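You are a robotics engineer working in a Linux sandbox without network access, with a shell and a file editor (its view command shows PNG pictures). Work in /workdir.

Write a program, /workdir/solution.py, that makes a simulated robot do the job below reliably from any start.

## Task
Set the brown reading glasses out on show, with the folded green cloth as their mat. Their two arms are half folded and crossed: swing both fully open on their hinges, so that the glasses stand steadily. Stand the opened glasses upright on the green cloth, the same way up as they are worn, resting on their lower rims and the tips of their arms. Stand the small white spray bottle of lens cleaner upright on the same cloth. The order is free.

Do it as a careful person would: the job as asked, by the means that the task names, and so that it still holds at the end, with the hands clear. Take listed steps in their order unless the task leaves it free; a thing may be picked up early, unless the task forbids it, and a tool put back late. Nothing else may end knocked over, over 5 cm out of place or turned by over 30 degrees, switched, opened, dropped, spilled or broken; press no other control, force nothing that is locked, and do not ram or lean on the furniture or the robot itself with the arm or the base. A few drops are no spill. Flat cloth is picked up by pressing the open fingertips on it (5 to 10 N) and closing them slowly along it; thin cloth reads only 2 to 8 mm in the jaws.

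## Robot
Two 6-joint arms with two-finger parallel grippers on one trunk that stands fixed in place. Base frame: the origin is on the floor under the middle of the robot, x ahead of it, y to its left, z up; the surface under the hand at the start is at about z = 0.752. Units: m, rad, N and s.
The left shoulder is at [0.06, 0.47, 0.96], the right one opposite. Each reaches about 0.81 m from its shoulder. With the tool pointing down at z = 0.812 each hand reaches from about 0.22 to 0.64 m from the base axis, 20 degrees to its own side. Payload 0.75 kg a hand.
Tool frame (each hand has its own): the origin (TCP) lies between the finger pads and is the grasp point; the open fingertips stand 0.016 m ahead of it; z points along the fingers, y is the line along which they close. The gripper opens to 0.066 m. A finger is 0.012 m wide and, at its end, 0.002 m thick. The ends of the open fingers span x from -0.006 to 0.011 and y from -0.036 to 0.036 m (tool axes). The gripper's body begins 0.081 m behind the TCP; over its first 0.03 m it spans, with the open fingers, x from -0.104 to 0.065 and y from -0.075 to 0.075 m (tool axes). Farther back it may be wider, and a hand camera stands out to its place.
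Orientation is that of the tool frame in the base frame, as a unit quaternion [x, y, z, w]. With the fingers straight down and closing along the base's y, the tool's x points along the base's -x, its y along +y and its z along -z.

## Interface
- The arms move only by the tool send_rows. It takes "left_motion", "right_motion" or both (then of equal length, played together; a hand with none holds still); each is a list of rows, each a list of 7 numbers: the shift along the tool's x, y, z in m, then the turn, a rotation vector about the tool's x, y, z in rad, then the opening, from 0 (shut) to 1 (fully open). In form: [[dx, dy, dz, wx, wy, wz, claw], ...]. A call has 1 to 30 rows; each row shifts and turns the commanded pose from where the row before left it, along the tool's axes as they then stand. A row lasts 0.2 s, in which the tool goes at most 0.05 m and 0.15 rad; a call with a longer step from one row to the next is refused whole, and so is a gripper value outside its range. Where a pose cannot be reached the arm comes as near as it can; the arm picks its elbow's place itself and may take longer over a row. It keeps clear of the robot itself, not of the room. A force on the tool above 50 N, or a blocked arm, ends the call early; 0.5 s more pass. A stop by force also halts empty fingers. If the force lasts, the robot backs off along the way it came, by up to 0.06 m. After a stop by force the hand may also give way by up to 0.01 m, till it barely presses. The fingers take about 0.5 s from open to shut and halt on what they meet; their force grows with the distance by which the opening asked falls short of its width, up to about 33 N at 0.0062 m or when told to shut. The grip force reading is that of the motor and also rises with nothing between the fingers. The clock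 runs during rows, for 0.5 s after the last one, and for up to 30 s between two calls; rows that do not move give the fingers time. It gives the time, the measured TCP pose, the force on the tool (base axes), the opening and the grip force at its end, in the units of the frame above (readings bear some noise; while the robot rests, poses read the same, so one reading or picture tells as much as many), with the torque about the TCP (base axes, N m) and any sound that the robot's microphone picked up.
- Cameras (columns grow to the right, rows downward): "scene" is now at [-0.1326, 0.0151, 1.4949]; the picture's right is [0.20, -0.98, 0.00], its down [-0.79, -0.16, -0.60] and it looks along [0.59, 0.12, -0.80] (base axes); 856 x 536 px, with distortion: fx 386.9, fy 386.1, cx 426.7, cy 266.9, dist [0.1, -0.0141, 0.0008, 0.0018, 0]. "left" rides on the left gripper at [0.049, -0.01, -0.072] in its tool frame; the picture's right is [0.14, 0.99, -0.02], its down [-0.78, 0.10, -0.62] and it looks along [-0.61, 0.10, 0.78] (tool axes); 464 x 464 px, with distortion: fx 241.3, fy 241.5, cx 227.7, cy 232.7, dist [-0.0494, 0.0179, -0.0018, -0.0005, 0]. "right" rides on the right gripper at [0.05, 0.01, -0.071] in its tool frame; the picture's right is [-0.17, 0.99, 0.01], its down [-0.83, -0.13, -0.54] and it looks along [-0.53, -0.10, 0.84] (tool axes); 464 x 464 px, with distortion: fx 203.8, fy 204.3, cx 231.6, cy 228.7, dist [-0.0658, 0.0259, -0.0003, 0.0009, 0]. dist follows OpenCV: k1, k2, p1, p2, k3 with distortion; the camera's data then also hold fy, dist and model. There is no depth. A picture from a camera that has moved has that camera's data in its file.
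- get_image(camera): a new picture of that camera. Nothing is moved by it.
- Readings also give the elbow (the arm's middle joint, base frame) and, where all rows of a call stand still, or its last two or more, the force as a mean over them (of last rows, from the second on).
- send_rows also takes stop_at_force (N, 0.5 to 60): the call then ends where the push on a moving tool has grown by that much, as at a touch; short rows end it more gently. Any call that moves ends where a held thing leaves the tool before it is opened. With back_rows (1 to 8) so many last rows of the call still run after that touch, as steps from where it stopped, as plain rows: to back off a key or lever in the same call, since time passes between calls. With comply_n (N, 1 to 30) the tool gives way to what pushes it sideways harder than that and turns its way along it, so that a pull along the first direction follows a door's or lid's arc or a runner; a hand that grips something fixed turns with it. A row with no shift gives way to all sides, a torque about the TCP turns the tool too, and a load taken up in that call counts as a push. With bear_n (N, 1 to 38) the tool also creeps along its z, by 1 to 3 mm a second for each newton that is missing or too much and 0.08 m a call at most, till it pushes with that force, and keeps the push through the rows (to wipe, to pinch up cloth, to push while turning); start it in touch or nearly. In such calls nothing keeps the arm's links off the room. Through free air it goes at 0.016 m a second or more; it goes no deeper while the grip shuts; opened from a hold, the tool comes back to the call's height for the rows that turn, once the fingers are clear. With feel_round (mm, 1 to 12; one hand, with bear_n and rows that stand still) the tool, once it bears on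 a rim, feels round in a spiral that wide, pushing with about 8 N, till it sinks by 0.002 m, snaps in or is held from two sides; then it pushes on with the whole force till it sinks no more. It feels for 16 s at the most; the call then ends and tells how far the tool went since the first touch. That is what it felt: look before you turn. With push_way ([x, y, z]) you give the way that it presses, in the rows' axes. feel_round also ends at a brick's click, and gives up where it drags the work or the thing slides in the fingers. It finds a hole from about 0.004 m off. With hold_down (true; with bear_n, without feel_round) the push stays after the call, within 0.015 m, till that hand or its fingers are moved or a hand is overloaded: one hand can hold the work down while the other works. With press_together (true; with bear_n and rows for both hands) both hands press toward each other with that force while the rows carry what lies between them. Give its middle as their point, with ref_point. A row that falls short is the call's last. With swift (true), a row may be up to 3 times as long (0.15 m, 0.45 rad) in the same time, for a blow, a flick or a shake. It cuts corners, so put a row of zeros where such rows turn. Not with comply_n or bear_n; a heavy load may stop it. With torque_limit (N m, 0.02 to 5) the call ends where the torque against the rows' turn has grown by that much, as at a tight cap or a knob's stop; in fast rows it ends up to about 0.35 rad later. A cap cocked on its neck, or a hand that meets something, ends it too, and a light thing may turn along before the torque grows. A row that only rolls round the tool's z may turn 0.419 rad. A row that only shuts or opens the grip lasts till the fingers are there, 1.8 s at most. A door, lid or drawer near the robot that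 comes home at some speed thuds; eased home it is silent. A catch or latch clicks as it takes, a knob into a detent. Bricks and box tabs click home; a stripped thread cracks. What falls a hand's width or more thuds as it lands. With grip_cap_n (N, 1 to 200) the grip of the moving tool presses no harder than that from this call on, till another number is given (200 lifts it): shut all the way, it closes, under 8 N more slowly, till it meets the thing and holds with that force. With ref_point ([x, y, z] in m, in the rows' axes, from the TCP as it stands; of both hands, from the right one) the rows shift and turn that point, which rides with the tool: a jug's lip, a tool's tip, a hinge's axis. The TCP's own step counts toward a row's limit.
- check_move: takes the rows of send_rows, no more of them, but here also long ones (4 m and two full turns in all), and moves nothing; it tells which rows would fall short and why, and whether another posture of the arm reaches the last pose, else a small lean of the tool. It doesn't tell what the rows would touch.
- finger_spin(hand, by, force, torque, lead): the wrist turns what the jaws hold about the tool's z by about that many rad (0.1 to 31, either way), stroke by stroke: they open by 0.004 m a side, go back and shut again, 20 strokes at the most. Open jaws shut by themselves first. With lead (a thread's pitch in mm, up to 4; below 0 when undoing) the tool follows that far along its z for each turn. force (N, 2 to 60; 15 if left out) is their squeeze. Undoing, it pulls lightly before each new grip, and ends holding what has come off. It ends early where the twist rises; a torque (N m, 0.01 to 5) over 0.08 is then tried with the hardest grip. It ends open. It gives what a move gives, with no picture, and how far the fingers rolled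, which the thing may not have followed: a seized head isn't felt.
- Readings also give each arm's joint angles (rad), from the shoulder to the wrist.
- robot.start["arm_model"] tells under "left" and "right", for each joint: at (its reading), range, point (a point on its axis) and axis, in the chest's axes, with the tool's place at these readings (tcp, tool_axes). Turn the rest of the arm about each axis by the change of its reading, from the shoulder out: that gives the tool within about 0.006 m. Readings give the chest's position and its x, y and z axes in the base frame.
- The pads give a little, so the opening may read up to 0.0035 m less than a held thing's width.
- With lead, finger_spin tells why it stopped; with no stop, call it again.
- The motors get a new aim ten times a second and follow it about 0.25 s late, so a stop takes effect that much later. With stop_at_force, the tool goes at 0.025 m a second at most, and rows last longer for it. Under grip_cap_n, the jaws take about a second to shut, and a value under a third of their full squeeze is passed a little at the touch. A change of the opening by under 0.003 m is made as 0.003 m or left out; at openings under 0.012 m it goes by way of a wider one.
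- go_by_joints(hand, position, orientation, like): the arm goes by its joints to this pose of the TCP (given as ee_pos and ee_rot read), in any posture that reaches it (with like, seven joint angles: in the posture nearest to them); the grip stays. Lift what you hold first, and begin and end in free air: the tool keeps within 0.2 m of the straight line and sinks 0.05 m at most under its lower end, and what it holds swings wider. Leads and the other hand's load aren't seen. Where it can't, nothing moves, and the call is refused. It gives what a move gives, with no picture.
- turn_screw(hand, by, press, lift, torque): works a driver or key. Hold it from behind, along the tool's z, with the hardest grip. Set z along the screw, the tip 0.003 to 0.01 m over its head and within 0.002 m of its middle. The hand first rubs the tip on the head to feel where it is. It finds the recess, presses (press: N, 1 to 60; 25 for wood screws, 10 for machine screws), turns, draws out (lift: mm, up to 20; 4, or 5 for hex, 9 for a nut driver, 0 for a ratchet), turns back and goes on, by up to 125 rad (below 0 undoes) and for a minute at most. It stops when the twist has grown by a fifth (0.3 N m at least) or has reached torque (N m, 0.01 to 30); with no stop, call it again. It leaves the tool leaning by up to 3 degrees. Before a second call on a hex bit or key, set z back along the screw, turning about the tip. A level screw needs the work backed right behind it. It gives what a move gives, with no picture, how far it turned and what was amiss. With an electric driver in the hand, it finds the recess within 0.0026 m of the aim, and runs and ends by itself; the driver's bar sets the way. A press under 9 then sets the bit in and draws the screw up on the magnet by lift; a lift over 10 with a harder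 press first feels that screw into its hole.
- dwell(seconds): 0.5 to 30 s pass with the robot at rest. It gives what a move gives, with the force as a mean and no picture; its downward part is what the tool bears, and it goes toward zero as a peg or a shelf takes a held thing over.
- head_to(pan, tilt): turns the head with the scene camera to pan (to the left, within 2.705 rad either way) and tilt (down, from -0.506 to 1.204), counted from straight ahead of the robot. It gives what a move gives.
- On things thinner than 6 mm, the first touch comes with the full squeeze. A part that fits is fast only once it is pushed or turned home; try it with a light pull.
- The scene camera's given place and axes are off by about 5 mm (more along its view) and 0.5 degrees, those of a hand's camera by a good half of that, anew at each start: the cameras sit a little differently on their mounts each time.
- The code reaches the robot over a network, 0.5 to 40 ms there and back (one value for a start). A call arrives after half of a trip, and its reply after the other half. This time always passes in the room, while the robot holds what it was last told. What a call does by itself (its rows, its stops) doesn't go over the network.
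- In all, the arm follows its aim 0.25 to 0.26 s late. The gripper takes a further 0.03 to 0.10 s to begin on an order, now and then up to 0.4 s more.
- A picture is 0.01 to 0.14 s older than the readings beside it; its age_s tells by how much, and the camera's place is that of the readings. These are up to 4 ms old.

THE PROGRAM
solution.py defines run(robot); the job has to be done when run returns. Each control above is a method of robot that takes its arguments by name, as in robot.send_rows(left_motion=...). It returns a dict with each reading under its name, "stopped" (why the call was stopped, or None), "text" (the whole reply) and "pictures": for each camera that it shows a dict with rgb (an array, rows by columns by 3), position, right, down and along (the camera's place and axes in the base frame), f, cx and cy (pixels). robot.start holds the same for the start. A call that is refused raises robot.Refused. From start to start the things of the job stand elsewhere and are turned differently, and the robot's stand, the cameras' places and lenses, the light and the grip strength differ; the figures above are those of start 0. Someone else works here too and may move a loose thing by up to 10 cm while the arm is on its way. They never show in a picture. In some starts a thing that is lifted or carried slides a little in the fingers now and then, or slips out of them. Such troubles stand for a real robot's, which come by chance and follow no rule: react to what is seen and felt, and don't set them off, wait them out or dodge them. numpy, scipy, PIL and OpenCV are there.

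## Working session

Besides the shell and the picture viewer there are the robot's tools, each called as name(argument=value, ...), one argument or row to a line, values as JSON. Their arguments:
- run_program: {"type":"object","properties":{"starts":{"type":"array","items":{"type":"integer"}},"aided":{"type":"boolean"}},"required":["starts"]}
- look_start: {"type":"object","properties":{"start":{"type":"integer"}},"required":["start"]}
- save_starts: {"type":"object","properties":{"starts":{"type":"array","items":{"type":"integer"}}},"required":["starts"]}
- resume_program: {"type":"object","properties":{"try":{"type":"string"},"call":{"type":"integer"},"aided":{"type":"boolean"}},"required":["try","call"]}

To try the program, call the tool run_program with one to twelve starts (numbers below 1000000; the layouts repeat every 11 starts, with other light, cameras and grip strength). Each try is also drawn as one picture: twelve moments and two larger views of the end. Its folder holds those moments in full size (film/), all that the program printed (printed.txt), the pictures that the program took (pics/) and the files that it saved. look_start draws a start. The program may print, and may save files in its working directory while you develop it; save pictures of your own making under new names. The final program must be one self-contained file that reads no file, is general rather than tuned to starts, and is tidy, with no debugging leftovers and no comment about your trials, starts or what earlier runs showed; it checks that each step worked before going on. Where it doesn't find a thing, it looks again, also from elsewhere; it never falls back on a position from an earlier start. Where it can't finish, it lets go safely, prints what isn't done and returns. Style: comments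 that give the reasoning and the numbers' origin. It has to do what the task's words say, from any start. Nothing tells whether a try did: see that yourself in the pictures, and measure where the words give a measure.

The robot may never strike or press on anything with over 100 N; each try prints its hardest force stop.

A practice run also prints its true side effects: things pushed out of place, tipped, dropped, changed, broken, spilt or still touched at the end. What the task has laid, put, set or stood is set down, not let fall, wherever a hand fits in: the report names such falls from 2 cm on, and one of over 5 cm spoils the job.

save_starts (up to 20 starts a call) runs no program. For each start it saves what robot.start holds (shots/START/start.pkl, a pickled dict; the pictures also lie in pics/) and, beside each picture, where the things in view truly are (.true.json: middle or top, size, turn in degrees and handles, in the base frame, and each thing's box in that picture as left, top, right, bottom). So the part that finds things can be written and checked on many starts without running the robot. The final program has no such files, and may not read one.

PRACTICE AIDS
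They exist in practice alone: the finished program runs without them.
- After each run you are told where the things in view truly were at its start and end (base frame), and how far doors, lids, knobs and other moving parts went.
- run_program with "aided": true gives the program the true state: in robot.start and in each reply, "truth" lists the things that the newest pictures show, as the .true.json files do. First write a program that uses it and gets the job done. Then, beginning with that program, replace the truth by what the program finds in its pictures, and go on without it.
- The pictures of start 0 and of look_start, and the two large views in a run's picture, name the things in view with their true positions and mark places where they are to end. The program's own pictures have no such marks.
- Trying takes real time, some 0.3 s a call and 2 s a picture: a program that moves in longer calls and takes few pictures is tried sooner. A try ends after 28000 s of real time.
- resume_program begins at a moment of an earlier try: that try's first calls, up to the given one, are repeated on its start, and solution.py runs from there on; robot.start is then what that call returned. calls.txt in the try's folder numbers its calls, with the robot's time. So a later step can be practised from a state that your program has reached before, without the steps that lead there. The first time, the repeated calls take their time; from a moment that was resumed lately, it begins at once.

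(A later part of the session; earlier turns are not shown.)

```bash
cd /workdir && cat dev/p5_plan.py
```

```text
# ---------------------------------------------------------------- planning
# Choices are weighed by costs: 0 is ideal, 1 is a real drawback, infinite is ruled out.

CARRY_HEIGHT = 0.035  # of a thing's foot over the desk: over the cloth, with room for the arms' errors
OVER_GLASSES = 0.072  # the same, to pass over the glasses on the cloth
# The cloth's loose layers give way under one side of the bottle and tip it. Pressed in with some 10 N,
# which takes a command this far down, they pack into a firm bed.
PRESS_DEPTH = {GLASSES: 0.0, BOTTLE: 0.0125}
BED_DEPTH = 0.004  # below the cloth's top: where the bottle neither drops nor springs up as it is let go
REGRASP = 2.5  # the cost of having to set a thing down and take it anew
HELD_GAP = {GLASSES: 0.004, BOTTLE: 2 * BOTTLE.RADIUS}
OPEN_GAP = {GLASSES: 0.026, BOTTLE: 0.058}


def in_order(costs):
    """Indices of the finite costs, the least first."""
    costs = np.asarray(costs)
    return [i for i in np.argsort(costs) if np.isfinite(costs[i])]


def penalty(room, wanted, least=0.0):
    """0 where there is the wanted room, rising to 1 at the least that will do, infinite below that."""
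    return np.where(room < least, np.inf, np.clip((wanted - room) / (wanted - least), 0, None) ** 2)


def level_poses(x, y, z, yaw):
    poses = np.tile(np.eye(4), (len(yaw), 1, 1))
    poses[:, 0, 3], poses[:, 1, 3], poses[:, 2, 3] = x, y, z
    poses[:, :3, :3] = Rotation.from_rotvec(np.outer(yaw, UP)).as_matrix()
    return poses


def attitude(hold):
    """How a thing is carried and set down: upright, unless that would lay the hand on the desk; then on its side."""
    return np.eye(4) if -hold[2, 2] > np.cos(80 * DEG) else pose_of(UP * BOTTLE.RADIUS, rot_x(np.pi / 2))


def block_gap(balls, *outside):
    """The least distance of balls from a block, given how far their centres lie outside each of its faces."""
    outside = np.array(outside)
    return (np.linalg.norm(np.maximum(outside, 0), axis=0) + np.minimum(outside.max(axis=0), 0)
            - balls[..., 3]).min(axis=-1)


class Chart:
    """The cheapest ways on which a hand can carry a thing level, over a grid of places and yaws.

    `poses` begins with the goals that were asked for and ends with the start."""
    STEP, TURN = 0.03, 15 * DEG

    def __init__(self, planner, shape, hand, hold, start, goals=(), height=CARRY_HEIGHT):
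        self.hand, self.hold = hand, hold
        self.strain_at = lambda poses: planner.strain(shape, hand, hold, poses)
        x, y, yaw = grid_of(np.arange(0.21, 0.8, self.STEP), np.arange(-0.72, 0.73, self.STEP),
                            np.arange(0, 2 * np.pi - 0.01, self.TURN)).T
        grid = level_poses(x, y, planner.desk + height, yaw) @ attitude(hold)
        self.poses = np.array([*goals, *grid[planner.arms.room(hand, grid @ hold) > 0], start])
        self.strain = self.strain_at(self.poses)
        self.strain[-1] = min(self.strain[-1], 2)
        # In these measures, neighbours on the grid lie 1 apart.
        spots = np.column_stack([self.poses[:, :2, 3] / self.STEP, self.poses[:, :2, 0] / self.TURN])
        a, b = cKDTree(spots).query_pairs(1.75, output_type="ndarray").T
        joints = joints_for(hand, self.poses @ hold)
        swing = abs(joints[a] - joints[b]).max(axis=1)
        effort = 0.02 * (np.linalg.norm(spots[a] - spots[b], axis=1) + swing) * (1 + 2 * (self.strain[a] + self.strain[b]))
        good = np.isfinite(effort) & (swing < 0.7)  # more than that is a flip of the wrist
        graph = csr_matrix((effort[good] + 1e-9, (a[good], b[good])), shape=(len(spots),) * 2)
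        way, self.before = dijkstra(graph, directed=False, indices=len(spots) - 1, return_predecessors=True)
        self.costs = way + self.strain

    def way_to(self, index):
        """Tool poses from the start to this one of the poses, with corners cut where that does no harm."""
        nodes = [index]
        while self.before[nodes[0]] >= 0:
            nodes.insert(0, self.before[nodes[0]])
        way = [self.poses[-1]]
        while len(nodes) > 1:
            for ahead in range(len(nodes) - 1, 0, -1):
                leg = np.array(line(self.poses[nodes[0]], self.poses[nodes[ahead]], 0.018, 0.09))
                swing = abs(np.diff(joints_for(self.hand, [way[-1], *leg] @ self.hold), axis=0)).max()
                if swing < 0.3 and self.strain_at(leg).max() < self.strain[nodes[:ahead + 1]].max() + 0.05:
                    break
            way, nodes = [*way, *leg], nodes[ahead:]
        return way @ self.hold


class Planner:
    """Chooses poses and ways from what is believed; it moves nothing."""

    def __init__(self, arms):
        self.arms, self.belief = arms, arms.belief
        self.found_at = {}  # where glasses and bottle stood first: the desk is free round these places

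    @property
    def desk(self):
        return self.belief["desk"][0]

    def pose(self, shape):
        return self.belief.pose(shape.name, self.arms)

    def size(self, shape):
        return self.belief[shape.name][6]

    def hold_of(self, shape, hand):
        """The tool's pose in the axes of the thing it holds."""
        return inverse(self.pose(shape)) @ self.arms.true_tool(hand)

    # ------------------------------------------------------------ keeping clear

    def thing_balls(self, but=None):
        return np.vstack([np.zeros((0, 4))] + [moved_balls(self.pose(s), s.balls(self.belief[s.name]))
                                               for s in (GLASSES, BOTTLE) if s is not but and s.name in self.belief])

    def arm_now(self, hand):
        return arm_balls(hand, self.arms.true_tool(hand), self.arms.gaps[hand])

    def clearance(self, balls, obstacles):
        """The least distance of an arm's balls from the robot's plate, the desk and other balls."""
        x, _, z, radius = np.moveaxis(balls, -1, 0)
        desk = (z - radius - self.desk - 0.005)[..., FINGER_BALLS:].min(axis=-1)
        return np.min([block_gap(balls, x - PLATFORM_EDGE, z - PLATFORM_TOP), desk, ball_gap(balls, obstacles)], axis=0)

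    def crowding(self, balls):
        """The cost of nearing the crowded part of the desk.

        Behind the things and off to their sides stand cases and gadgets up to 0.1 high,
        and a shelf overhangs from 0.22 up."""
        x, y, z, _ = np.moveaxis(balls, -1, 0)
        places = np.array(list(self.found_at.values()) or [[0.5, 0.0]])
        far, middle = places.mean(axis=0)
        aside = np.ptp(places[:, 1]) / 2 + 0.19 - abs(y - middle)
        gap = np.min([block_gap(balls, far + 0.1 - x, z - self.desk - 0.09),
                      block_gap(balls, far - 0.13 - x, aside, z - self.desk - 0.1),
                      block_gap(balls, far + 0.06 - x, self.desk + 0.22 - z)], axis=0)
        return (np.clip(0.025 - gap, 0, None) / 0.025) ** 2

    def hazard(self, hand, poses, gap, obstacles, wanted=0.03, least=0.005):
        balls = arm_balls(hand, poses, gap)
        return (penalty(self.arms.room(hand, poses), 0.12) + penalty(self.clearance(balls, obstacles), wanted, least)
                + self.crowding(balls))

    def strain(self, shape, hand, hold, poses):
        """What speaks against holding a thing at these poses."""
        obstacles, balls = self.thing_balls(but=shape), moved_balls(poses, shape.balls(self.belief[shape.name]))
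        plate = block_gap(balls, balls[..., 0] - PLATFORM_EDGE, PLATFORM_UNDERSIDE - balls[..., 2]) + 0.005
        return (self.hazard(hand, poses @ hold, HELD_GAP[shape] + 0.02, obstacles) + self.crowding(balls)
                + penalty(np.minimum(ball_gap(balls, obstacles), plate), 0.035, 0.008))

    def swing(self, hand, pose, gap):
        """Joint angles that take an empty hand to a pose, arching as high as it takes to stay clear."""
        start, end = self.arms.true_joints(hand), joints_for(hand, pose)
        obstacles = np.vstack([self.thing_balls(), self.arm_now(OTHER[hand])])
        ways = []
        for first, last, aside in itertools.product((0, 0.12, 0.25, 0.45), (0, 0.12, 0.25, 0.45), (0, 0.3)):
            inward = aside * JOINT_SIGNS[hand][0]  # away from the shelf
            corners = [start, start + [inward, -first, 0, 0, 0, 0], end + [inward, -last, 0, 0, 0, 0], end]
            corners[1:3] = np.clip(corners[1:3], np.minimum(JOINT_LOW, start), np.maximum(JOINT_HIGH, start))
            path = np.vstack([np.linspace(a, b, int(np.linalg.norm((b - a) * [1.8, 1.8, 1.3, 1, 1, 1]) / 0.13) + 2)[1:]
                              for a, b in zip(corners, corners[1:])])
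            balls = arm_balls(hand, [tool_at(hand, q) for q in path], gap)
            risk = (np.clip(0.05 - self.clearance(balls, obstacles), 0, None) / 0.02) ** 2 + self.crowding(balls)
            ways.append((risk.max() + 0.1 * risk.sum() + 0.3 * (first + last + 2 * aside), path))
        return min(ways, key=lambda way: way[0])[1]

    def poor_view(self, shape, hand, eyes):
        """What speaks against measuring a thing from these poses of a hand's camera."""
        state, pose = self.belief[shape.name], self.pose(shape)
        points, _, parts = (a[::4] for a in shape.outline(np.array([1.0, 0, 1])))
        points = apply(pose, shape.bent(state[None], points, parts)[0] * state[6])
        rays = points - eyes[:, None, :3, 3]
        balls = np.vstack([self.arm_now(OTHER[hand]), self.thing_balls(but=GLASSES if shape is CLOTH else shape)])
        centres = balls[:, :3] - eyes[:, None, :3, 3]
        along = np.clip(unit(rays) @ centres.transpose(0, 2, 1), 0, np.linalg.norm(rays, axis=2, keepdims=True) - 0.02)
        aside = np.linalg.norm(unit(rays)[:, :, None] * along[..., None] - centres[:, None], axis=-1)
        hidden = (aside < balls[:, 3]).any(axis=2) | ~self.arms.cameras[hand].shows(rays @ eyes[:, :3, :3])
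        costs = 3 * hidden.mean(axis=1) + 3 * np.max([hidden[:, parts == part].mean(axis=1) for part in set(parts)], axis=0)
        if shape is GLASSES:  # with the front seen edge on, upper and lower rims get mixed up
            costs += 3 * np.clip(0.35 - abs(unit(rays[:, parts == 0].mean(axis=1)) @ pose[:3, 1]), 0, None)
        return costs

    def viewpoint(self, hand, target, distance, slope, shape=None, prefer=None, shun=()):
        """Cost and pose of a hand for a look at a point: near the pose `prefer`, away from the places `shun`."""
        way, mount = heading(target - SHOULDER[hand]), self.arms.cameras[hand].mount
        grid = grid_of((-0.8, -0.4, 0, 0.4, 0.8), np.arange(0.1, 1.2, 0.2), np.arange(-2.5, 2.6, 0.5), (1, 1.25, 1.6, 2))
        poses = np.array([pose_of(target, leaning(way + turn, lean, roll))
                          @ pose_of(-mount[:3, 3] - self.arms.sights[hand] * distance * farther)
                          for turn, lean, roll, farther in grid])
        prefer = self.arms.true_tool(hand) if prefer is None else prefer
        eyes = (poses @ mount)[:, :3, 3]
        hazard = self.hazard(hand, poses, FULL_GAP, np.vstack([self.thing_balls(), self.arm_now(OTHER[hand])]), 0.06, 0.025)
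        costs = (np.where(hazard < 4, 2 * hazard, np.inf)
                 + np.clip(self.desk + 0.14 - poses[:, 2, 3], 0, None) / 0.02  # over a bottle, wherever it stands
                 + (self.poor_view(shape, hand, poses @ mount) if shape else 0)
                 + 3 * (grid[:, 3] - 1) + 4 * abs(unit(eyes - target)[:, 2] - np.sin(slope))
                 + 0.3 * abs(joints_for(hand, poses) - joints_for(hand, prefer)).sum(axis=1))
        for place in shun:
            costs += np.clip(0.12 - np.linalg.norm(eyes - place, axis=1), 0, None) / 0.02
        return costs.min(), poses[costs.argmin()]

    # ------------------------------------------------------------ places

    def on_cloth(self, points):
        """How far points lie inside the edge of the cloth's top layer."""
        corners = CLOTH.TOP_LAYER * self.size(CLOTH)
        inward = unit(np.roll(corners, -1, axis=0) - corners)[:, ::-1] * [1, -1]
        return (apply(inverse(self.pose(CLOTH)), points)[..., :2] @ inward.T - (corners * inward).sum(axis=1)).min(axis=-1)

    def margin(self, shape, poses):
        """How far all that a thing stands on lies inside the cloth's edge."""
        feet = moved_balls(poses, shape.FEET * self.size(shape))
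        return (self.on_cloth(feet[..., :3]) - feet[..., 3]).min(axis=-1)

    def goals(self, shape):
        """Poses at which the thing could stand on the cloth, and their costs."""
        cloth = self.pose(CLOTH)
        x, y, z = cloth[:3, 3] + UP * CLOTH.TOP * self.size(CLOTH)
        yaws = heading(cloth[:3, 0]) + np.arange(0, 360, 5) * DEG
        if shape is GLASSES:
            # Opened, they are nearly as long as the cloth, so each yaw has one best place.
            dx, dy = grid_of(*[np.linspace(-0.021, 0.021, 29)] * 2).T
            poses = np.array([level_poses(x + dx, y + dy, z, np.full(len(dx), yaw)) for yaw in yaws])
            poses = poses @ pose_of(-GLASSES.FEET[:, :3].mean(axis=0) * self.size(shape))
            margins = self.margin(shape, poses)
            return poses[np.arange(len(yaws)), margins.argmax(axis=1)], (margins.max() - margins.max(axis=1)) / 0.002
        # The layers lie flattest in the middle, which the glasses leave free.
        dx, dy, yaws = grid_of(*[np.linspace(-0.02, 0.02, 5)] * 2, yaws[::3]).T
        poses = level_poses(x + dx, y + dy, z - BED_DEPTH, yaws)
        apart = ball_gap(moved_balls(poses, shape.balls(self.belief[shape.name])), self.thing_balls(but=shape))
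        return poses, penalty(apart, 0.035, 0.012) + (np.hypot(dx, dy) / 0.018) ** 2

    def landing(self, shape, hand, tools):
        """What speaks against setting a thing down with the hand at these poses, and backing out."""
        obstacles = self.thing_balls(but=shape)
        return np.maximum(self.hazard(hand, tools, OPEN_GAP[shape], obstacles, least=0.008),
                          np.minimum(self.hazard(hand, backed(tools, 0.06), OPEN_GAP[shape], obstacles), 2))

    def to_cloth(self, shape, hand, hold, start):
        """Cost, chart and goal's index for taking a held thing to above its place on the cloth."""
        goals, costs = self.goals(shape)
        costs = (np.where(costs < REGRASP, costs, np.inf)
                 + self.landing(shape, hand, shifted(goals, -UP * PRESS_DEPTH[shape]) @ hold))
        plans = []
        for height in (CARRY_HEIGHT, OVER_GLASSES) if shape is BOTTLE else (CARRY_HEIGHT,):
            chart = Chart(self, shape, hand, hold, start, shifted(goals, UP * (height - CLOTH.TOP)), height)
            total = costs + chart.costs[:len(goals)] + (height - CARRY_HEIGHT) / 0.05
            plans.append((total.min(), chart, total.argmin()))
        return min(plans, key=lambda plan: plan[0])

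    def to_spare_place(self, shape, hand, yaw):
        """Chart and index of a bare place on the desk, as near as may be to where both hands reach well."""
        chart = Chart(self, shape, hand, self.hold_of(shape, hand), self.pose(shape))
        balls = moved_balls(chart.poses, shape.balls(self.belief[shape.name]))
        off_cloth = -(self.on_cloth(balls[..., :3]) + balls[..., 3]).max(axis=1)
        down = shifted(chart.poses, -UP * CARRY_HEIGHT) @ chart.hold
        costs = (chart.costs + np.clip((0.03 if shape is GLASSES else 0.09) - off_cloth, 0, None) / 0.005
                 + np.minimum(self.landing(shape, hand, down), 100)
                 + np.linalg.norm((chart.poses[:, :2, 3] - [0.35, 0]) * [1.5, 1], axis=1) / 0.08
                 + abs(np.sin(heading(chart.poses[:, :3, 0].T) - yaw)))
        return chart, costs.argmin()

    # ------------------------------------------------------------ grasps

    def glasses_grasps(self, to_open):
        """Families of like holds (tool poses in the glasses' axes), each with the holds' costs."""
        state, across = self.belief["glasses"], np.arange(-16, 21, 4)

        def family(part, way, along, roll):
            holds = np.array([pose_of(GLASSES.handle(state, part)[0], rot_z(way) @ rot_x(a) @ leaning(0, along * DEG, roll))
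                              for a in across * DEG])
            room = ball_gap(hand_balls(holds, OPEN_GAP[GLASSES]), GLASSES.wire(state, *{0, 1, 2} - {part}))
            return holds, abs(across / 10) ** 1.5 + np.minimum(penalty(room, 0.018, 0.012), 10)

        # Across the bridge. Leaning out of the lenses' plane tips the glasses. Leaning within
        # it is harmless, and makes room for the other hand if an arm is to be opened.
        for along, roll in itertools.product((-46, -36, -18, 0, 18, 36, 46), (0, np.pi)):
            holds, costs = family(0, 0, along, roll)
            yield holds, (costs + ((abs(along) - 38 * to_open) / 38) ** 2
                          + max(along * np.cos(roll) / 55, 0) ** 2)  # on the underside the camera nears the hinge
        # If the bridge is out of reach, they can still be fetched nearer by an arm.
        for part, along, roll in itertools.product(GLASSES.SIDES, (-58, -46, -30, 30, 46), (0, np.pi)):
            holds, costs = family(part, np.pi / 2 + GLASSES.SIDES[part] * state[SIZE + part], along, roll)
            yield holds, costs / 2 + 4

    def bottle_grasps(self):
        """The same for the bottle: round its upper body, with the jaws level."""
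        size, up = self.size(BOTTLE), self.pose(BOTTLE)[2, :3]
        if up[2] > 0.7:
            turns, rolls, costs = np.arange(0, 360, 15), [0], {15: 0.25, 30: 0, 45: 0.25, 60: 1}
        else:  # A bottle that lies is taken from above. From the foot's side it can only be laid down in a better place.
            turns, rolls = np.arange(-20, 21, 10), [0, np.pi]
            costs = {50: 0.5, 60: 1, 68: 3, 90: 3, 105: 3, 120: 3.5}
        for lean, roll in itertools.product(costs, rolls):
            holds = np.array([pose_of(BOTTLE.GRASP * size + 0.004 * up, leaning(way, lean * DEG, roll))
                              for way in heading(-up) + turns * DEG])
            yield holds, costs[lean] + (holds[:, :3, 1] @ up / 0.3) ** 2

    def levelled(self, pose, hold, height):
        """The pose of a grasped thing once it is turned about the fingers to how it is carried, at this height."""
        tool, rest = pose @ hold, attitude(hold)
        top = pose[:3, :3] @ rest[2, :3]
        turn = rot_of(unit(np.cross(top, UP)) * np.arccos(np.clip(top[2], -1, 1)))
        pose = pose_of(tool[:3, 3], turn @ tool[:3, :3]) @ inverse(hold)
        return shifted(pose, UP * (self.desk + height + rest[2, 3] - pose[2, 3]))

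    def lift(self, shape, hand, hold):
        """Cost and tool poses of raising a thing to how it is carried.

        To be within the arm's range, a far one may have to be drawn nearer, and one that lies swung round."""
        pose = self.pose(shape)
        rise, height, turns = (0.02, CARRY_HEIGHT, [0]) if pose[2, 2] > 0.7 else (0.08, OVER_GLASSES, range(-150, 151, 30))
        raised, upright = shifted(pose @ hold, UP * rise), self.levelled(pose, hold, height)
        inward, choices = unit(SHOULDER[hand] - pose[:3, 3]) * [1, 1, 0], []
        for pull, turn in grid_of((0, 0.03, 0.06, 0.12, 0.18), turns):
            way = line(raised, shifted(upright, inward * pull) @ pose_of(rot=rot_z(turn * DEG)) @ hold)
            strain = self.strain(shape, hand, hold, way @ inverse(hold)).max()
            choices.append((strain + 0.01 * len(way) + 3 * pull, line(pose @ hold, raised) + way))
        return min(choices, key=lambda choice: choice[0])

    def choose_grasp(self, shape, part=None):
        """The hand and hold that serve best for all that follows; `part` is an arm to be opened first."""
        pose, obstacles = self.pose(shape), self.thing_balls(but=shape)
        choices = []
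        for hand in HANDS:
            for holds, costs in self.glasses_grasps(part is not None) if shape is GLASSES else self.bottle_grasps():
                costs = costs + np.max([self.hazard(hand, poses, OPEN_GAP[shape], obstacles) for poses in (
                    pose @ holds, backed(pose @ holds, 0.07), shifted(pose @ holds, UP * CARRY_HEIGHT))], axis=0)
                choices.append((costs.min(), hand, holds[costs.argmin()]))
        best, least = None, np.inf
        for cost, hand, hold in sorted(choices, key=lambda choice: choice[0])[:10]:
            if cost < least:
                strain, way = self.lift(shape, hand, hold)
                cost, start = cost + min(strain, 10) / 2, way[-1] @ inverse(hold)
            if cost < least:
                cost += min(self.to_cloth(shape, hand, hold, start)[0], REGRASP / 2 if part else REGRASP)
            if cost < least and part:
                cost += min(self.to_push(part, hand, hold, start)[0], 3 * REGRASP)
            if cost < least:
                best, least = (hand, hold), cost
        if best is None:
            raise Setback(f"no hand reaches the {shape.name}")
        return best

    # ------------------------------------------------------------ opening an arm of the glasses

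    def push_path(self, part, axes, length, beyond):
        """Poses, in the glasses' axes, of shut fingers that open an arm by pushing at this length from its hinge.

        They are: above the arms, down inside this one, five round the hinge to the stop and
        `beyond` (m) farther, off the arm again, and above. `axes` may hold many tool orientations."""
        state, side = self.belief["glasses"], GLASSES.SIDES[part]
        size, fold = state[6], max(state[SIZE + part], 0)
        hinge = (GLASSES.HINGE * [side, 1, 1] - UP * np.interp(length, *GLASSES.ARM[:, ::2].T)) * size
        # Where the fingers' four outer edges cross the level of the TCP, which is that of the arm.
        corners = np.vstack([c[1::2] for c in finger_corners(0.0)]) @ np.swapaxes(axes, -1, -2)
        tips, roots = corners[..., [0, 1, 4, 5], :], corners[..., [2, 3, 6, 7], :]
        section = tips + (roots - tips) * np.clip(tips[..., 2:] / (tips - roots)[..., 2:], 0, 1)

        def inside(angle, distance):
            outward, along = rot_z(side * angle)[:, 0] * side, rot_z(side * angle)[:, 1]
            poses = np.tile(np.eye(4), axes.shape[:-2] + (1, 1))
            poses[..., :3, :3] = axes
            poses[..., :3, 3] = (hinge + along * length * size
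                                 - outward * ((section @ outward).max(axis=-1, keepdims=True) + distance))
            return poses

        arc = [inside(fold * (1 - t), -beyond * t) for t in np.linspace(0, 1, 5)]
        poses = [inside(fold, 0.007), *arc, inside(0, 0.012)]
        return np.stack([backed(poses[0], 0.055), *poses, backed(poses[-1], 0.055)], axis=-3)

    def pushes(self, part, hold):
        """The pushes that keep best clear of the holding hand and the other arm: key poses, lengths and costs."""
        axes = np.array([leaning(*angles) for angles in grid_of(range(-195, 16, 15), (30, 38, 45, 52), range(0, 360, 15)) * DEG])
        lengths = np.array([0.5, 0.57, 0.65, 0.74])  # beyond these the arm curves down
        paths = np.concatenate([self.push_path(part, axes, length, 0.004)[:, [0, 1, 4, 6, 8]] for length in lengths])
        lengths, balls = np.repeat(lengths, len(axes)), hand_balls(paths[:, 1:4], 0.0)
        state = self.belief["glasses"]
        past_arm = ball_gap(balls[:, :, :FINGER_BALLS], GLASSES.wire(state, 3 - part)).min(axis=1)
        costs = (3 * penalty(ball_gap(balls, hand_balls(hold, HELD_GAP[GLASSES])).min(axis=1), 0.035, 0.017)
                 + 2 * penalty(past_arm, 0.012, 0.001)
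                 + 2 * (1 + paths[:, 0, 2, 2]) + lengths.max() - lengths)  # steep fingers and a long lever
        best = in_order(costs)[:120] if GLASSES.part_at(state, hold) == 0 else []  # only a held front resists the push
        return paths[best], lengths[best], costs[best]

    def to_push(self, part, holder, hold, start):
        """Cost, chart and index of where to hold the glasses, and the other hand's axes and length for the push."""
        pusher, chart = OTHER[holder], Chart(self, GLASSES, holder, hold, start)
        paths, lengths, costs = self.pushes(part, hold)
        best = (np.inf, chart, None, None, None)
        between_hands = np.where(abs(chart.poses[:, 1, 3]) < 0.2, chart.costs, np.inf)
        for index in in_order(between_hands) if len(paths) else []:
            if chart.costs[index] + costs[0] > best[0]:
                break
            poses = chart.poses[index] @ paths
            totals = chart.costs[index] + costs + penalty(self.arms.room(pusher, poses).min(axis=1), 0.22, 0.05)
            for i in in_order(totals)[:2]:
                if totals[i] < best[0] and np.ptp(joints_for(pusher, poses[i]), axis=0).max() < 1.2:
                    obstacles = np.vstack([self.thing_balls(but=GLASSES),
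                                           arm_balls(holder, chart.poses[index] @ hold, HELD_GAP[GLASSES])[-6:]])
                    total = totals[i] + self.hazard(pusher, poses[i], 0.0, obstacles).max()
                    if total < best[0]:
                        best = (total, chart, index, paths[i, 0, :3, :3], lengths[i])
        return best
```

```bash
cd /workdir && cat dev/p6_job.py
```

```text
# ---------------------------------------------------------------- finding the things

# Out of the scene camera's way: high, near the own shoulder, fingers down; the right hand also away from the shelf.
PARKED = {"left": np.array([0.1, -0.35, 1.75, 0, 1.55, 0]), "right": np.array([0.25, -0.35, 1.75, 0, 1.55, 0])}
THINGS = (CLOTH, GLASSES, BOTTLE)
# The distance at which each fills the picture above the fingers, and a slope of sight at which its height shows.
SIGHT = {CLOTH: (0.29, 55 * DEG), GLASSES: (0.24, 55 * DEG), BOTTLE: (0.23, 42 * DEG)}
SEARCH_SIGHT = (0.3, 55 * DEG)


class Lookout:
    """Finds the things with the scene camera, and measures them with the hands' cameras."""

    def __init__(self, arms, planner):
        self.arms, self.belief, self.planner = arms, arms.belief, planner
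        self.lost = set(THINGS)

    def travel(self, hand, pose, opening=None):
        self.arms.play(hand, self.planner.swing(hand, pose, max(self.arms.gaps[hand], opening or 0)), opening)

    def park(self, *hands):
        for hand in hands:
            if abs(self.arms.true_joints(hand) - PARKED[hand]).max() > 0.15:
                self.travel(hand, tool_at(hand, PARKED[hand]))

    def view_of(self, target, shape=None, hands=HANDS, prefer=None, shun=()):
        """A picture of a point, by whichever of these hands has the best view; None if none has any."""
        if len(hands) > 1:
            hands = sorted(hands, key=lambda hand: np.linalg.norm(target - SHOULDER[hand]))
        for hand in hands:
            if len(hands) > 1:
                self.park(OTHER[hand])
            cost, pose = self.planner.viewpoint(hand, target, *SIGHT.get(shape, SEARCH_SIGHT), shape, prefer, shun)
            if np.isfinite(cost):
                self.travel(hand, pose, FULL_GAP)
                return self.arms.picture(hand)
        return None

    def middle(self, shape):
        return apply(self.planner.pose(shape), shape.MIDDLE * self.planner.size(shape))

    def see(self, shape, view, share=0.25):
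        """Fit a thing where it is expected, and learn from it if at least this share of it is in plain sight."""
        fit = self.belief.match(shape, view)
        if not fit.is_plain(share) or fit.surprise > 5.5 or (shape in self.lost and fit.likeness < 0.4):
            return None
        self.belief.accept(shape, view, fit)
        return fit

    def misses(self, shape, view):
        return self.belief.match(shape, view).is_absent()

    def look(self, shape, hands=HANDS, prefer=None):
        """Measure a thing from close by, and again from another side if the picture leaves a doubt."""
        tried, shown = [], None
        for _ in range(2):
            view = self.view_of(self.middle(shape), shape, hands, prefer, tried)
            if view is None:
                break
            if shape is CLOTH and shape in self.lost:
                self.turn_cloth(view)
            fit = self.see(shape, view, 0.2 if shape.name in self.belief.holder else 0.5)
            if fit:
                shown = view
                if shape is not GLASSES or all(fit.share_seen(part) > 0.4 for part in GLASSES.SIDES):
                    break
            else:
                self.belief.loosen(shape.name, 6 * DEG, FOLDS)
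            tried.append(self.belief.eye(view)[:3, 3])
        if shown is None:
            self.lose(shape)
        return shown

    def lose(self, shape):
        self.lost.add(shape)
        raise Setback(f"the {shape.name}: not where expected")

    def turn_cloth(self, view):
        """From afar the cloth's four sides look alike; settle which is which."""
        index, merits = self.belief.at["cloth"][3], []
        self.belief.loosen("cloth", [0.002, 0.002, 1.5 * DEG, 0.01], [0, 1, 3, SIZE])
        for _ in range(4):
            merits.append(self.belief.match(CLOTH, view).support())
            self.belief.x[index] += np.pi / 2
        self.belief.x[index] += np.pi / 2 * np.argmax(merits)

    def footing(self, shape, inside):
        """Height over the desk mat, its uncertainty and that of the tilt, for a thing whose points lie so far inside the cloth."""
        if shape is CLOTH or np.max(inside) < -0.02:
            return (-0.0017 if shape is CLOTH else -0.0005), 0.001, 0.5 * DEG  # the bare wood is 2 mm under the mat
        top = self.belief["cloth"][2] + CLOTH.TOP * self.planner.size(CLOTH) - self.planner.desk
        return (top, 0.002, 3 * DEG) if np.min(inside) > 0 else (top / 2, top / 2, 5 * DEG)

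    def rest(self, shape):
        """Tell the filter that a thing rests on the desk or the cloth."""
        state, at = self.belief[shape.name], self.belief.at
        inside = 0 if shape is CLOTH else self.planner.on_cloth(apply(state_pose(state), shape.balls(state)[:, :3]))
        height, give, tilt = self.footing(shape, inside)
        lying = state[5] > 1
        resting = [height + lying * BOTTLE.RADIUS * state[6], 0, lying * np.pi / 2]
        self.belief.learn_zero(lambda x: x[at[shape.name][[2, 4, 5]]] - resting - [x[at["desk"][0]], 0, 0], [give, tilt, tilt])

    def search(self, shape, view, around=None):
        """Fits of a thing anywhere within reach on the desk, or near a point; the best first."""
        belief, eye = self.belief, self.belief.eye(view)
        step = SEARCH_STEP * (0.4 if shape is BOTTLE else 1)  # the bottle is narrow
        places = np.mgrid[0.2:0.85:step, -0.7:0.8:step, 0:1].reshape(3, -1).T + UP * self.planner.desk
        places = places[np.min([np.linalg.norm(places - SHOULDER[hand], axis=1) for hand in HANDS], axis=0) < REACH]
        height, give, tilt = 0.0, 0.001, 0.01
        if around is not None:
            places = places[np.linalg.norm(places[:, :2] - around[:2], axis=1) < 0.15]
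            height, give, _ = self.footing(shape, 0 if shape is CLOTH else self.planner.on_cloth(places))
            tilt = 0.06  # a hand's camera may still be that far off
        like = np.r_[np.zeros(6), shape.EXTRA]
        sizes = np.multiply(shape.SIZES, self.planner.size(CLOTH) if "cloth" in belief else 1)
        sigma = np.r_[0.008, 0.008, give, 0.1, tilt, tilt, np.array(shape.EXTRA_SIGMA) / 2]
        matcher = Matcher(shape, view, eye, places)
        fits = []
        if shape.name in belief:
            like[6:], sizes = belief[shape.name][6:], [self.planner.size(shape)]
            sigma[6:] = np.maximum(sigma[6:] / 2, belief.sigma(shape.name)[6:])
            for upset in shape.mishaps(like):
                fits += matcher.search(places + UP * (height + upset[2]), upset, sizes, shape.YAWS, sigma, 3)
        fits += matcher.search(places + UP * height, like, sizes, shape.YAWS, sigma, 24)
        return sorted(fits, key=lambda fit: -fit.merit())

    def adopt(self, shape, view, fit):
        """Believe a thing to rest where a search has found it."""
        belief, name = self.belief, shape.name
        if name not in belief:
            belief.reset(name, fit.state, np.ones(len(fit.state)))
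            # Desk and things are scaled together, the glasses by some percent more.
            belief.learn_zero(lambda x: x[belief.at[name][6]] / shape.EXTRA[0] - x[belief.at["desk"]] / 0.749,
                              [0.06 if shape is GLASSES else 0.015])
        belief.reset(name, fit.state[POSE], [0.1, 0.1, 0.1, 0.3, 0.3, 0.3], POSE)
        belief.reset(name, fit.state[FOLDS], 8 * DEG, FOLDS)
        self.rest(shape)
        belief.accept(shape, view, fit)

    def scene_fits(self, shape, pan):
        """A scene picture, and the best fits in it at three different places."""
        self.park(*HANDS)
        self.arms.turn_head(pan, 0.87)  # this tilt centres the desk
        view, fits = self.arms.picture("scene"), []
        for fit in self.search(shape, view):
            if fit.merit() > 0.4 and all(np.linalg.norm(fit.state[:2] - other.state[:2]) > 0.025 for other in fits):
                fits.append(fit)
        return view, fits[:3]

    def leads(self, shape):
        """Pictures and fits that may show a lost thing, the likeliest first."""
        def from_close(places):
            for place in places:
                place = np.r_[place[:2], self.planner.desk]
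                view = self.view_of(place)
                for fit in self.search(shape, view, place)[:1] if view else ():
                    if fit.is_plain(0.4) and fit.likeness > 0.4:
                        yield view, fit

        if shape.name in self.belief:
            yield from from_close([self.middle(shape)])
        for pan in (0.0, 0.4):
            view, fits = self.scene_fits(shape, pan)
            yield from ((view, fit) for fit in fits)
        yield from from_close([fit.state for fit in fits] + list(grid_of((0.33, 0.53), (0.1, 0.3, 0.5, -0.1, -0.3))))

    def find(self, shape):
        """Follow the leads until a close look bears one out."""
        if shape.name in self.belief:  # what moved the glasses may have moved their arms too
            self.belief.loosen(shape.name, 12 * DEG, FOLDS)
        for view, fit in self.leads(shape):
            before = self.belief.copy()
            self.adopt(shape, view, fit)
            try:
                self.look(shape)
            except Setback:
                self.belief.restore(before)
                continue
            self.lost.discard(shape)
            if shape is not CLOTH:
                self.planner.found_at.setdefault(shape, self.middle(shape)[:2])
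            return True
        return False


# ---------------------------------------------------------------- the job

FULLY_OPEN = 2.5 * DEG  # a fold is measured to about 0.7 degrees
GRIP_FORCE = 15  # N: holds the bridge against a push on an arm, and does not crush frame or bottle
# Along and about the tool's axes: what a held thing usually yields between two looks, and what if it slides.
CREEP = np.array([0.0015, 0.001, 0.0015, 0.025, 0.05, 0.025])
SLIDE = np.array([0.006, 0.002, 0.006, 0.1, 0.25, 0.1])


class Job:
    def __init__(self, robot):
        self.arms = Arms(robot)
        self.belief = self.arms.belief
        self.planner = Planner(self.arms)
        self.lookout = Lookout(self.arms, self.planner)
        self.spare_yaws = itertools.cycle(np.array([90, 45, 135, 0]) * DEG)  # another each time, lest a dead end repeat

    # ------------------------------------------------------------ how things stand

    def folded_arms(self, limit):
        """The arms that are not yet open. The less folded one lies on top of the other, so it comes first."""
        folds = self.belief["glasses"][7:]
        return [int(i) + 1 for i in np.argsort(folds) if folds[i] > limit]

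    def is_upright(self, shape, within):
        return self.planner.pose(shape)[2, 2] > np.cos(within)

    def stands_on_cloth(self, shape):
        return (shape.name not in self.belief.holder and self.is_upright(shape, 8 * DEG)
                and self.planner.margin(shape, self.planner.pose(shape)) > -0.003)

    def undone(self):
        if self.lookout.lost:
            return [f"the {shape.name} could not be found" for shape in THINGS if shape in self.lookout.lost]
        checks = ((not self.folded_arms(2 * FULLY_OPEN), "the glasses are not fully open"),
                  (self.stands_on_cloth(GLASSES), "the glasses do not stand on the cloth"),
                  (self.stands_on_cloth(BOTTLE), "the bottle does not stand on the cloth"))
        return [words for done, words in checks if not done]

    def measure_hold(self, shape, hand, prefer=None):
        """See with the free hand's camera how a thing sits in the other hand; gives the picture."""
        self.belief.slip(shape.name, SLIDE / 2)
        if shape is BOTTLE:
            self.feel_bottle(hand)
            self.lookout.see(shape, self.arms.picture(hand), 0.2)  # its lean shows best from close by
        return self.lookout.look(shape, [OTHER[hand]], prefer)

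    def feel_bottle(self, hand):
        """The jaws' opening tells whether they hold the bottle by its body, by its pump or not at all."""
        belief, size, tool = self.belief, self.planner.size(BOTTLE), self.arms.true_tool(hand)
        share = self.arms.gaps[hand] / (HELD_GAP[BOTTLE] * size)
        if share < 0.25:
            self.lookout.lose(BOTTLE)
        if share < 0.75:
            belief.slip("bottle", SLIDE * [4, 1, 5, 1, 1, 1])
            belief.learn_zero(lambda x: apply(inverse(belief.pose("bottle", self.arms, x)), tool[:3, 3])
                              - BOTTLE.PUMP * size, [0.006, 0.006, 0.012])

    # ------------------------------------------------------------ picking up and setting down

    def pick_up(self, shape, part=None):
        arms, planner, lookout = self.arms, self.planner, self.lookout
        hand, hold = planner.choose_grasp(shape, part)
        lookout.park(OTHER[hand])
        lookout.look(shape, [hand], prefer=planner.pose(shape) @ hold)
        # Each look on the way in shows whether someone has moved the thing. In doubt, back out and look again.
        standoff = 0.07 if shape is GLASSES else 0.095
        lookout.travel(hand, backed(planner.pose(shape) @ hold, standoff), FULL_GAP)
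        for again in (False, True):
            if not lookout.see(shape, arms.picture(hand)):
                lookout.lose(shape)
            arms.straight(hand, backed(planner.pose(shape) @ hold, 0.045), opening=OPEN_GAP[shape])
            arms.straight(hand, planner.pose(shape) @ hold, 0.012, within=0.0015)
            if again or not lookout.misses(shape, arms.picture(hand)):
                break
            arms.straight(hand, backed(arms.true_tool(hand), standoff))
            arms.grip(hand, [FULL_GAP])
        self.take(shape, hand)
        # The bottle shows in the jaws' opening; the bridge is too thin for that and has to be seen.
        if lookout.misses(shape, arms.picture(hand)) if shape is GLASSES else not self.holds_body(hand):
            self.measure_hold(shape, hand)
        return hand

    def holds_body(self, hand):
        return abs(self.arms.gaps[hand] - HELD_GAP[BOTTLE] * self.planner.size(BOTTLE)) < 0.006

    def carry(self, shape, hand, way):
        """If the bottle slides, the fingers catch it by the pump and drag its foot; so feel for that every few steps."""
        gap = self.arms.gaps[hand]
        for leg in np.array_split(way, len(way) // 4 + 1 if shape is BOTTLE else 1):
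            self.arms.follow(hand, leg)
            if self.arms.gaps[hand] < gap - 0.004:
                raise Setback(f"the {shape.name} slid in the fingers")

    def take(self, shape, hand):
        """Shut the fingers gently on a thing, which centres it and squares it up, and lift it."""
        arms, belief = self.arms, self.belief
        arms.ease(hand)
        try:
            nearing = np.linspace(arms.opening[hand], HELD_GAP[shape] + 0.006, 4)
            arms.grip(hand, [*nearing, 0, 0, 0, 0], grip_cap_n=GRIP_FORCE)
        finally:  # even if that was cut short, the fingers may hold it now
            belief.hand_over(shape.name, arms, hand)
        belief.slip(shape.name, [0.0015, 0.004, 0.0015, 0.15, 0.04, 0.15])
        belief.loosen(shape.name, 5 * DEG, FOLDS)  # the tips of the glasses' arms drag on the desk meanwhile
        points, to_tool = shape.pinched(belief[shape.name], self.planner.hold_of(shape, hand)), inverse(arms.tools[hand])
        belief.learn_zero(lambda x: apply(to_tool @ state_pose(x[belief.at[shape.name]]), points)[:, 1],
                          [0.0007] * len(points))
        arms.follow(hand, self.planner.lift(shape, hand, self.planner.hold_of(shape, hand))[1])

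    def release(self, shape, hand):
        """Open the fingers just clear of a thing. The bottle first settles while the pads still guide it."""
        arms = self.arms
        with contextlib.suppress(Setback):  # the fingers have to open whatever happens
            arms.ease(hand)
            if shape is BOTTLE:
                arms.grip(hand, [arms.opening[hand]] * 4, grip_cap_n=1)
        self.belief.hand_over(shape.name, arms, None)
        self.belief.loosen(shape.name, [0.003, 0.003, 0.005, 0.04, 0.05, 0.05])
        arms.grip(hand, np.minimum(arms.gaps[hand] + np.array([0.0035] * 6 + [0.007, 0.012]), FULL_GAP))

    def withdraw(self, hand):
        """Back a low hand out along its fingers, opening them some more if they are round something."""
        arms, tool = self.arms, self.arms.true_tool(hand)
        if tool[2, 3] < self.planner.desk + 0.13:
            if arms.opening[hand] > 0:
                arms.grip(hand, [min(arms.opening[hand] + 0.018, FULL_GAP)])
            way = np.array(line(tool, backed(tool, 0.09), 0.015))
            arms.follow(hand, way[np.minimum.accumulate(arms.room(hand, way)) > -0.15])

    def lower(self, hand, tool, press):
        """Bring a hand straight down to a pose, on the way pressing this much deeper."""
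        arms = self.arms

        def height():
            return (arms.true_tool(hand) - tool)[2, 3]

        arms.straight(hand, shifted(tool, UP * max(height(), 0.015)))
        arms.straight(hand, shifted(tool, UP * 0.013), 0.008, within=0.0015)
        deepest = shifted(tool, -UP * press)
        arms.follow(hand, line(arms.true_tool(hand), deepest, 0.004) + [deepest] * 5 + line(deepest, tool, 0.003))
        # Only the height is corrected now; a move to the side would drag the thing's foot.
        for _ in range(2):
            if height() > 0.002 or (press and height() < -0.001):
                arms.follow(hand, [shifted(arms.true_tool(hand), -UP * height())] * 2)
        # If the hand is still high, the thing bears on something, unless the arm is at its limit.
        if height() > 0.008 and arms.met_limit():
            raise Setback(f"the {hand} hand could not be lowered")

    def props_bottle(self, hand):
        """Whether the bottle has tipped against one of the fingers that have just let it go."""
        self.belief.loosen("bottle", 8 * DEG, [4, 5])
        return (self.lookout.see(BOTTLE, self.arms.picture(hand))
                and abs(self.planner.pose(BOTTLE)[:2, 2] @ self.arms.true_tool(hand)[:2, 1]) > np.sin(6 * DEG))

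    def put_down(self, shape, hand, goal, press=0.0):
        """Set a thing down, and see that it stands."""
        lookout = self.lookout
        self.lower(hand, goal @ self.planner.hold_of(shape, hand), press)
        self.release(shape, hand)
        if shape is BOTTLE and self.props_bottle(hand):
            self.take(shape, hand)
            raise Setback("the bottle would not stand")
        lookout.rest(shape)
        self.withdraw(hand)
        lookout.see(CLOTH, lookout.look(shape, [hand]), 0.4)

    def set_aside(self, shape, hand):
        """Set a held thing on the bare desk, where it can be taken with a better hold or by the other hand."""
        self.lookout.park(OTHER[hand])
        # A bottle that has to be laid down is best raised again from across the desk.
        chart, index = self.planner.to_spare_place(shape, hand, next(self.spare_yaws) if shape is GLASSES else 0.0)
        self.carry(shape, hand, chart.way_to(index))
        self.measure_hold(shape, hand)
        self.put_down(shape, hand, self.planner.levelled(chart.poses[index], chart.hold, -0.002))

    def stand_on_cloth(self, shape, hand, most=np.inf):
        """If that would cost more than `most` with this hold, set the thing aside instead."""
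        planner, lookout = self.planner, self.lookout
        lookout.park(OTHER[hand])
        cost, chart, index = planner.to_cloth(shape, hand, planner.hold_of(shape, hand), planner.pose(shape))
        if cost >= most:
            self.set_aside(shape, hand)
            return
        self.carry(shape, hand, chart.way_to(index))
        if not lookout.see(CLOTH, self.measure_hold(shape, hand), 0.4):
            lookout.look(CLOTH, [OTHER[hand]])
        self.put_down(shape, hand, planner.goals(shape)[0][index], PRESS_DEPTH[shape])

    # ------------------------------------------------------------ opening the glasses

    def open_arm(self, part, holder, beyond):
        """Swing an arm of the held glasses open with the other hand's shut fingers; False if there is no way to."""
        arms, planner, lookout, pusher = self.arms, self.planner, self.lookout, OTHER[holder]
        cost, chart, index, axes, length = planner.to_push(part, holder, planner.hold_of(GLASSES, holder), planner.pose(GLASSES))
        if cost > 3 * REGRASP:
            return False

        def path():
            return planner.pose(GLASSES) @ planner.push_path(part, axes, length, beyond)

        way = chart.way_to(index)
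        if ball_gap(arm_balls(holder, way, 0.0), planner.arm_now(pusher)).min() < 0.025:
            lookout.park(pusher)
        arms.follow(holder, way)
        self.measure_hold(GLASSES, holder, prefer=path()[0])
        lookout.travel(pusher, path()[0], 0.0)
        self.belief.slip("glasses", CREEP / 2)
        view = arms.picture(pusher)
        if not lookout.see(GLASSES, view) and lookout.misses(GLASSES, view):
            lookout.lose(GLASSES)
        _, inside, *arc, off, above = path()
        # From now on the arm may stand anywhere between its old fold and the stop.
        fold = self.belief["glasses"][SIZE + part]
        self.belief.reset("glasses", fold / 4, fold / 3 + 3 * DEG, SIZE + part)
        self.belief.loosen("glasses", 3 * DEG, FOLDS)
        arms.straight(pusher, backed(inside, 0.03), within=0.003)
        arms.straight(pusher, inside, 0.01)
        arms.follow(pusher, [pose for a, b in zip([inside] + arc, arc) for pose in line(a, b, 0.006)])
        arms.straight(pusher, arc[-1], within=0.0015)
        arms.follow(pusher, line(arc[-1], off, 0.006) + line(off, above))
        self.measure_hold(GLASSES, holder)
        return True

    def set_out_glasses(self):
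        folded = self.folded_arms(FULLY_OPEN)
        holder = self.pick_up(GLASSES, folded[0] if folded else None)
        for part in folded:
            # Past the stop, the pads and the soft wrist give way; push farther only if that was not enough.
            for beyond in (0.006, 0.009):
                if part in self.folded_arms(FULLY_OPEN) and not self.open_arm(part, holder, beyond):
                    break
            if part in self.folded_arms(2 * FULLY_OPEN):
                self.set_aside(GLASSES, holder)
                return
        self.stand_on_cloth(GLASSES, holder, 2 * REGRASP if folded else np.inf)

    # ------------------------------------------------------------ the whole

    def free_hands(self):
        """After a setback: get both hands empty and clear, without letting anything fall."""
        holders = {self.belief.holder[s.name][0]: s for s in THINGS if s.name in self.belief.holder}
        for hand in HANDS:
            if hand not in holders:
                self.withdraw(hand)
        for hand, shape in holders.items():
            try:
                self.lookout.lost.discard(shape)
                self.belief.slip(shape.name, SLIDE)
                self.measure_hold(shape, hand)
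                self.set_aside(shape, hand)
            except Setback:
                self.lookout.lost.add(shape)
                if shape.name in self.belief.holder:
                    self.let_go(shape, hand)

    def let_go(self, shape, hand):
        """Open a hand; if anything may still be between its fingers, first lower it to where that would stand."""
        tool = self.arms.true_tool(hand)
        floor = self.planner.desk + (CLOTH.TOP if self.planner.on_cloth(tool[:3, 3]) > -0.06 else 0)
        drop = self.planner.pose(shape)[2, 3] - floor - 0.002
        try:
            if self.arms.gaps[hand] > 0.001 and drop > 0:
                self.arms.straight(hand, shifted(tool, -UP * drop), 0.006)
        finally:
            self.release(shape, hand)
        self.withdraw(hand)

    def next_step(self):
        """Do the next thing that is not done; True when nothing is left that can be done."""
        for shape in THINGS:
            if shape in self.lookout.lost and not self.lookout.find(shape):
                return True
        if self.folded_arms(2 * FULLY_OPEN) or not self.stands_on_cloth(GLASSES):
            # The glasses need the whole cloth; the bottle then goes between their arms.
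            if self.planner.on_cloth(self.lookout.middle(BOTTLE)) > -0.04:
                self.set_aside(BOTTLE, self.pick_up(BOTTLE))
            else:
                self.set_out_glasses()
        elif not self.stands_on_cloth(BOTTLE):
            self.stand_on_cloth(BOTTLE, self.pick_up(BOTTLE))
        else:
            self.belief.loosen("glasses", CREEP)
            self.belief.loosen("glasses", 3 * DEG, FOLDS)
            view = self.lookout.look(GLASSES)
            for shape in (CLOTH, BOTTLE):
                if not self.lookout.see(shape, view, 0.4):
                    self.lookout.look(shape)
            return not self.undone()
        return False

    def run(self):
        upset = False
        for _ in range(24):
            try:
                if upset:
                    self.free_hands()
                upset = False
                if self.next_step():
                    break
            except Setback as setback:
                print("Setback:", setback)
                upset = True
        try:
            for shape in THINGS:
                if shape.name in self.belief.holder:
                    self.let_go(shape, self.belief.holder[shape.name][0])
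            self.free_hands()
            self.lookout.park(*HANDS)
        except Setback as setback:
            print("The hands could not be parked:", setback)
        print("Not done: " + "; ".join(self.undone()) if self.undone() else "Done.")


def run(robot):
    Job(robot).run()
```

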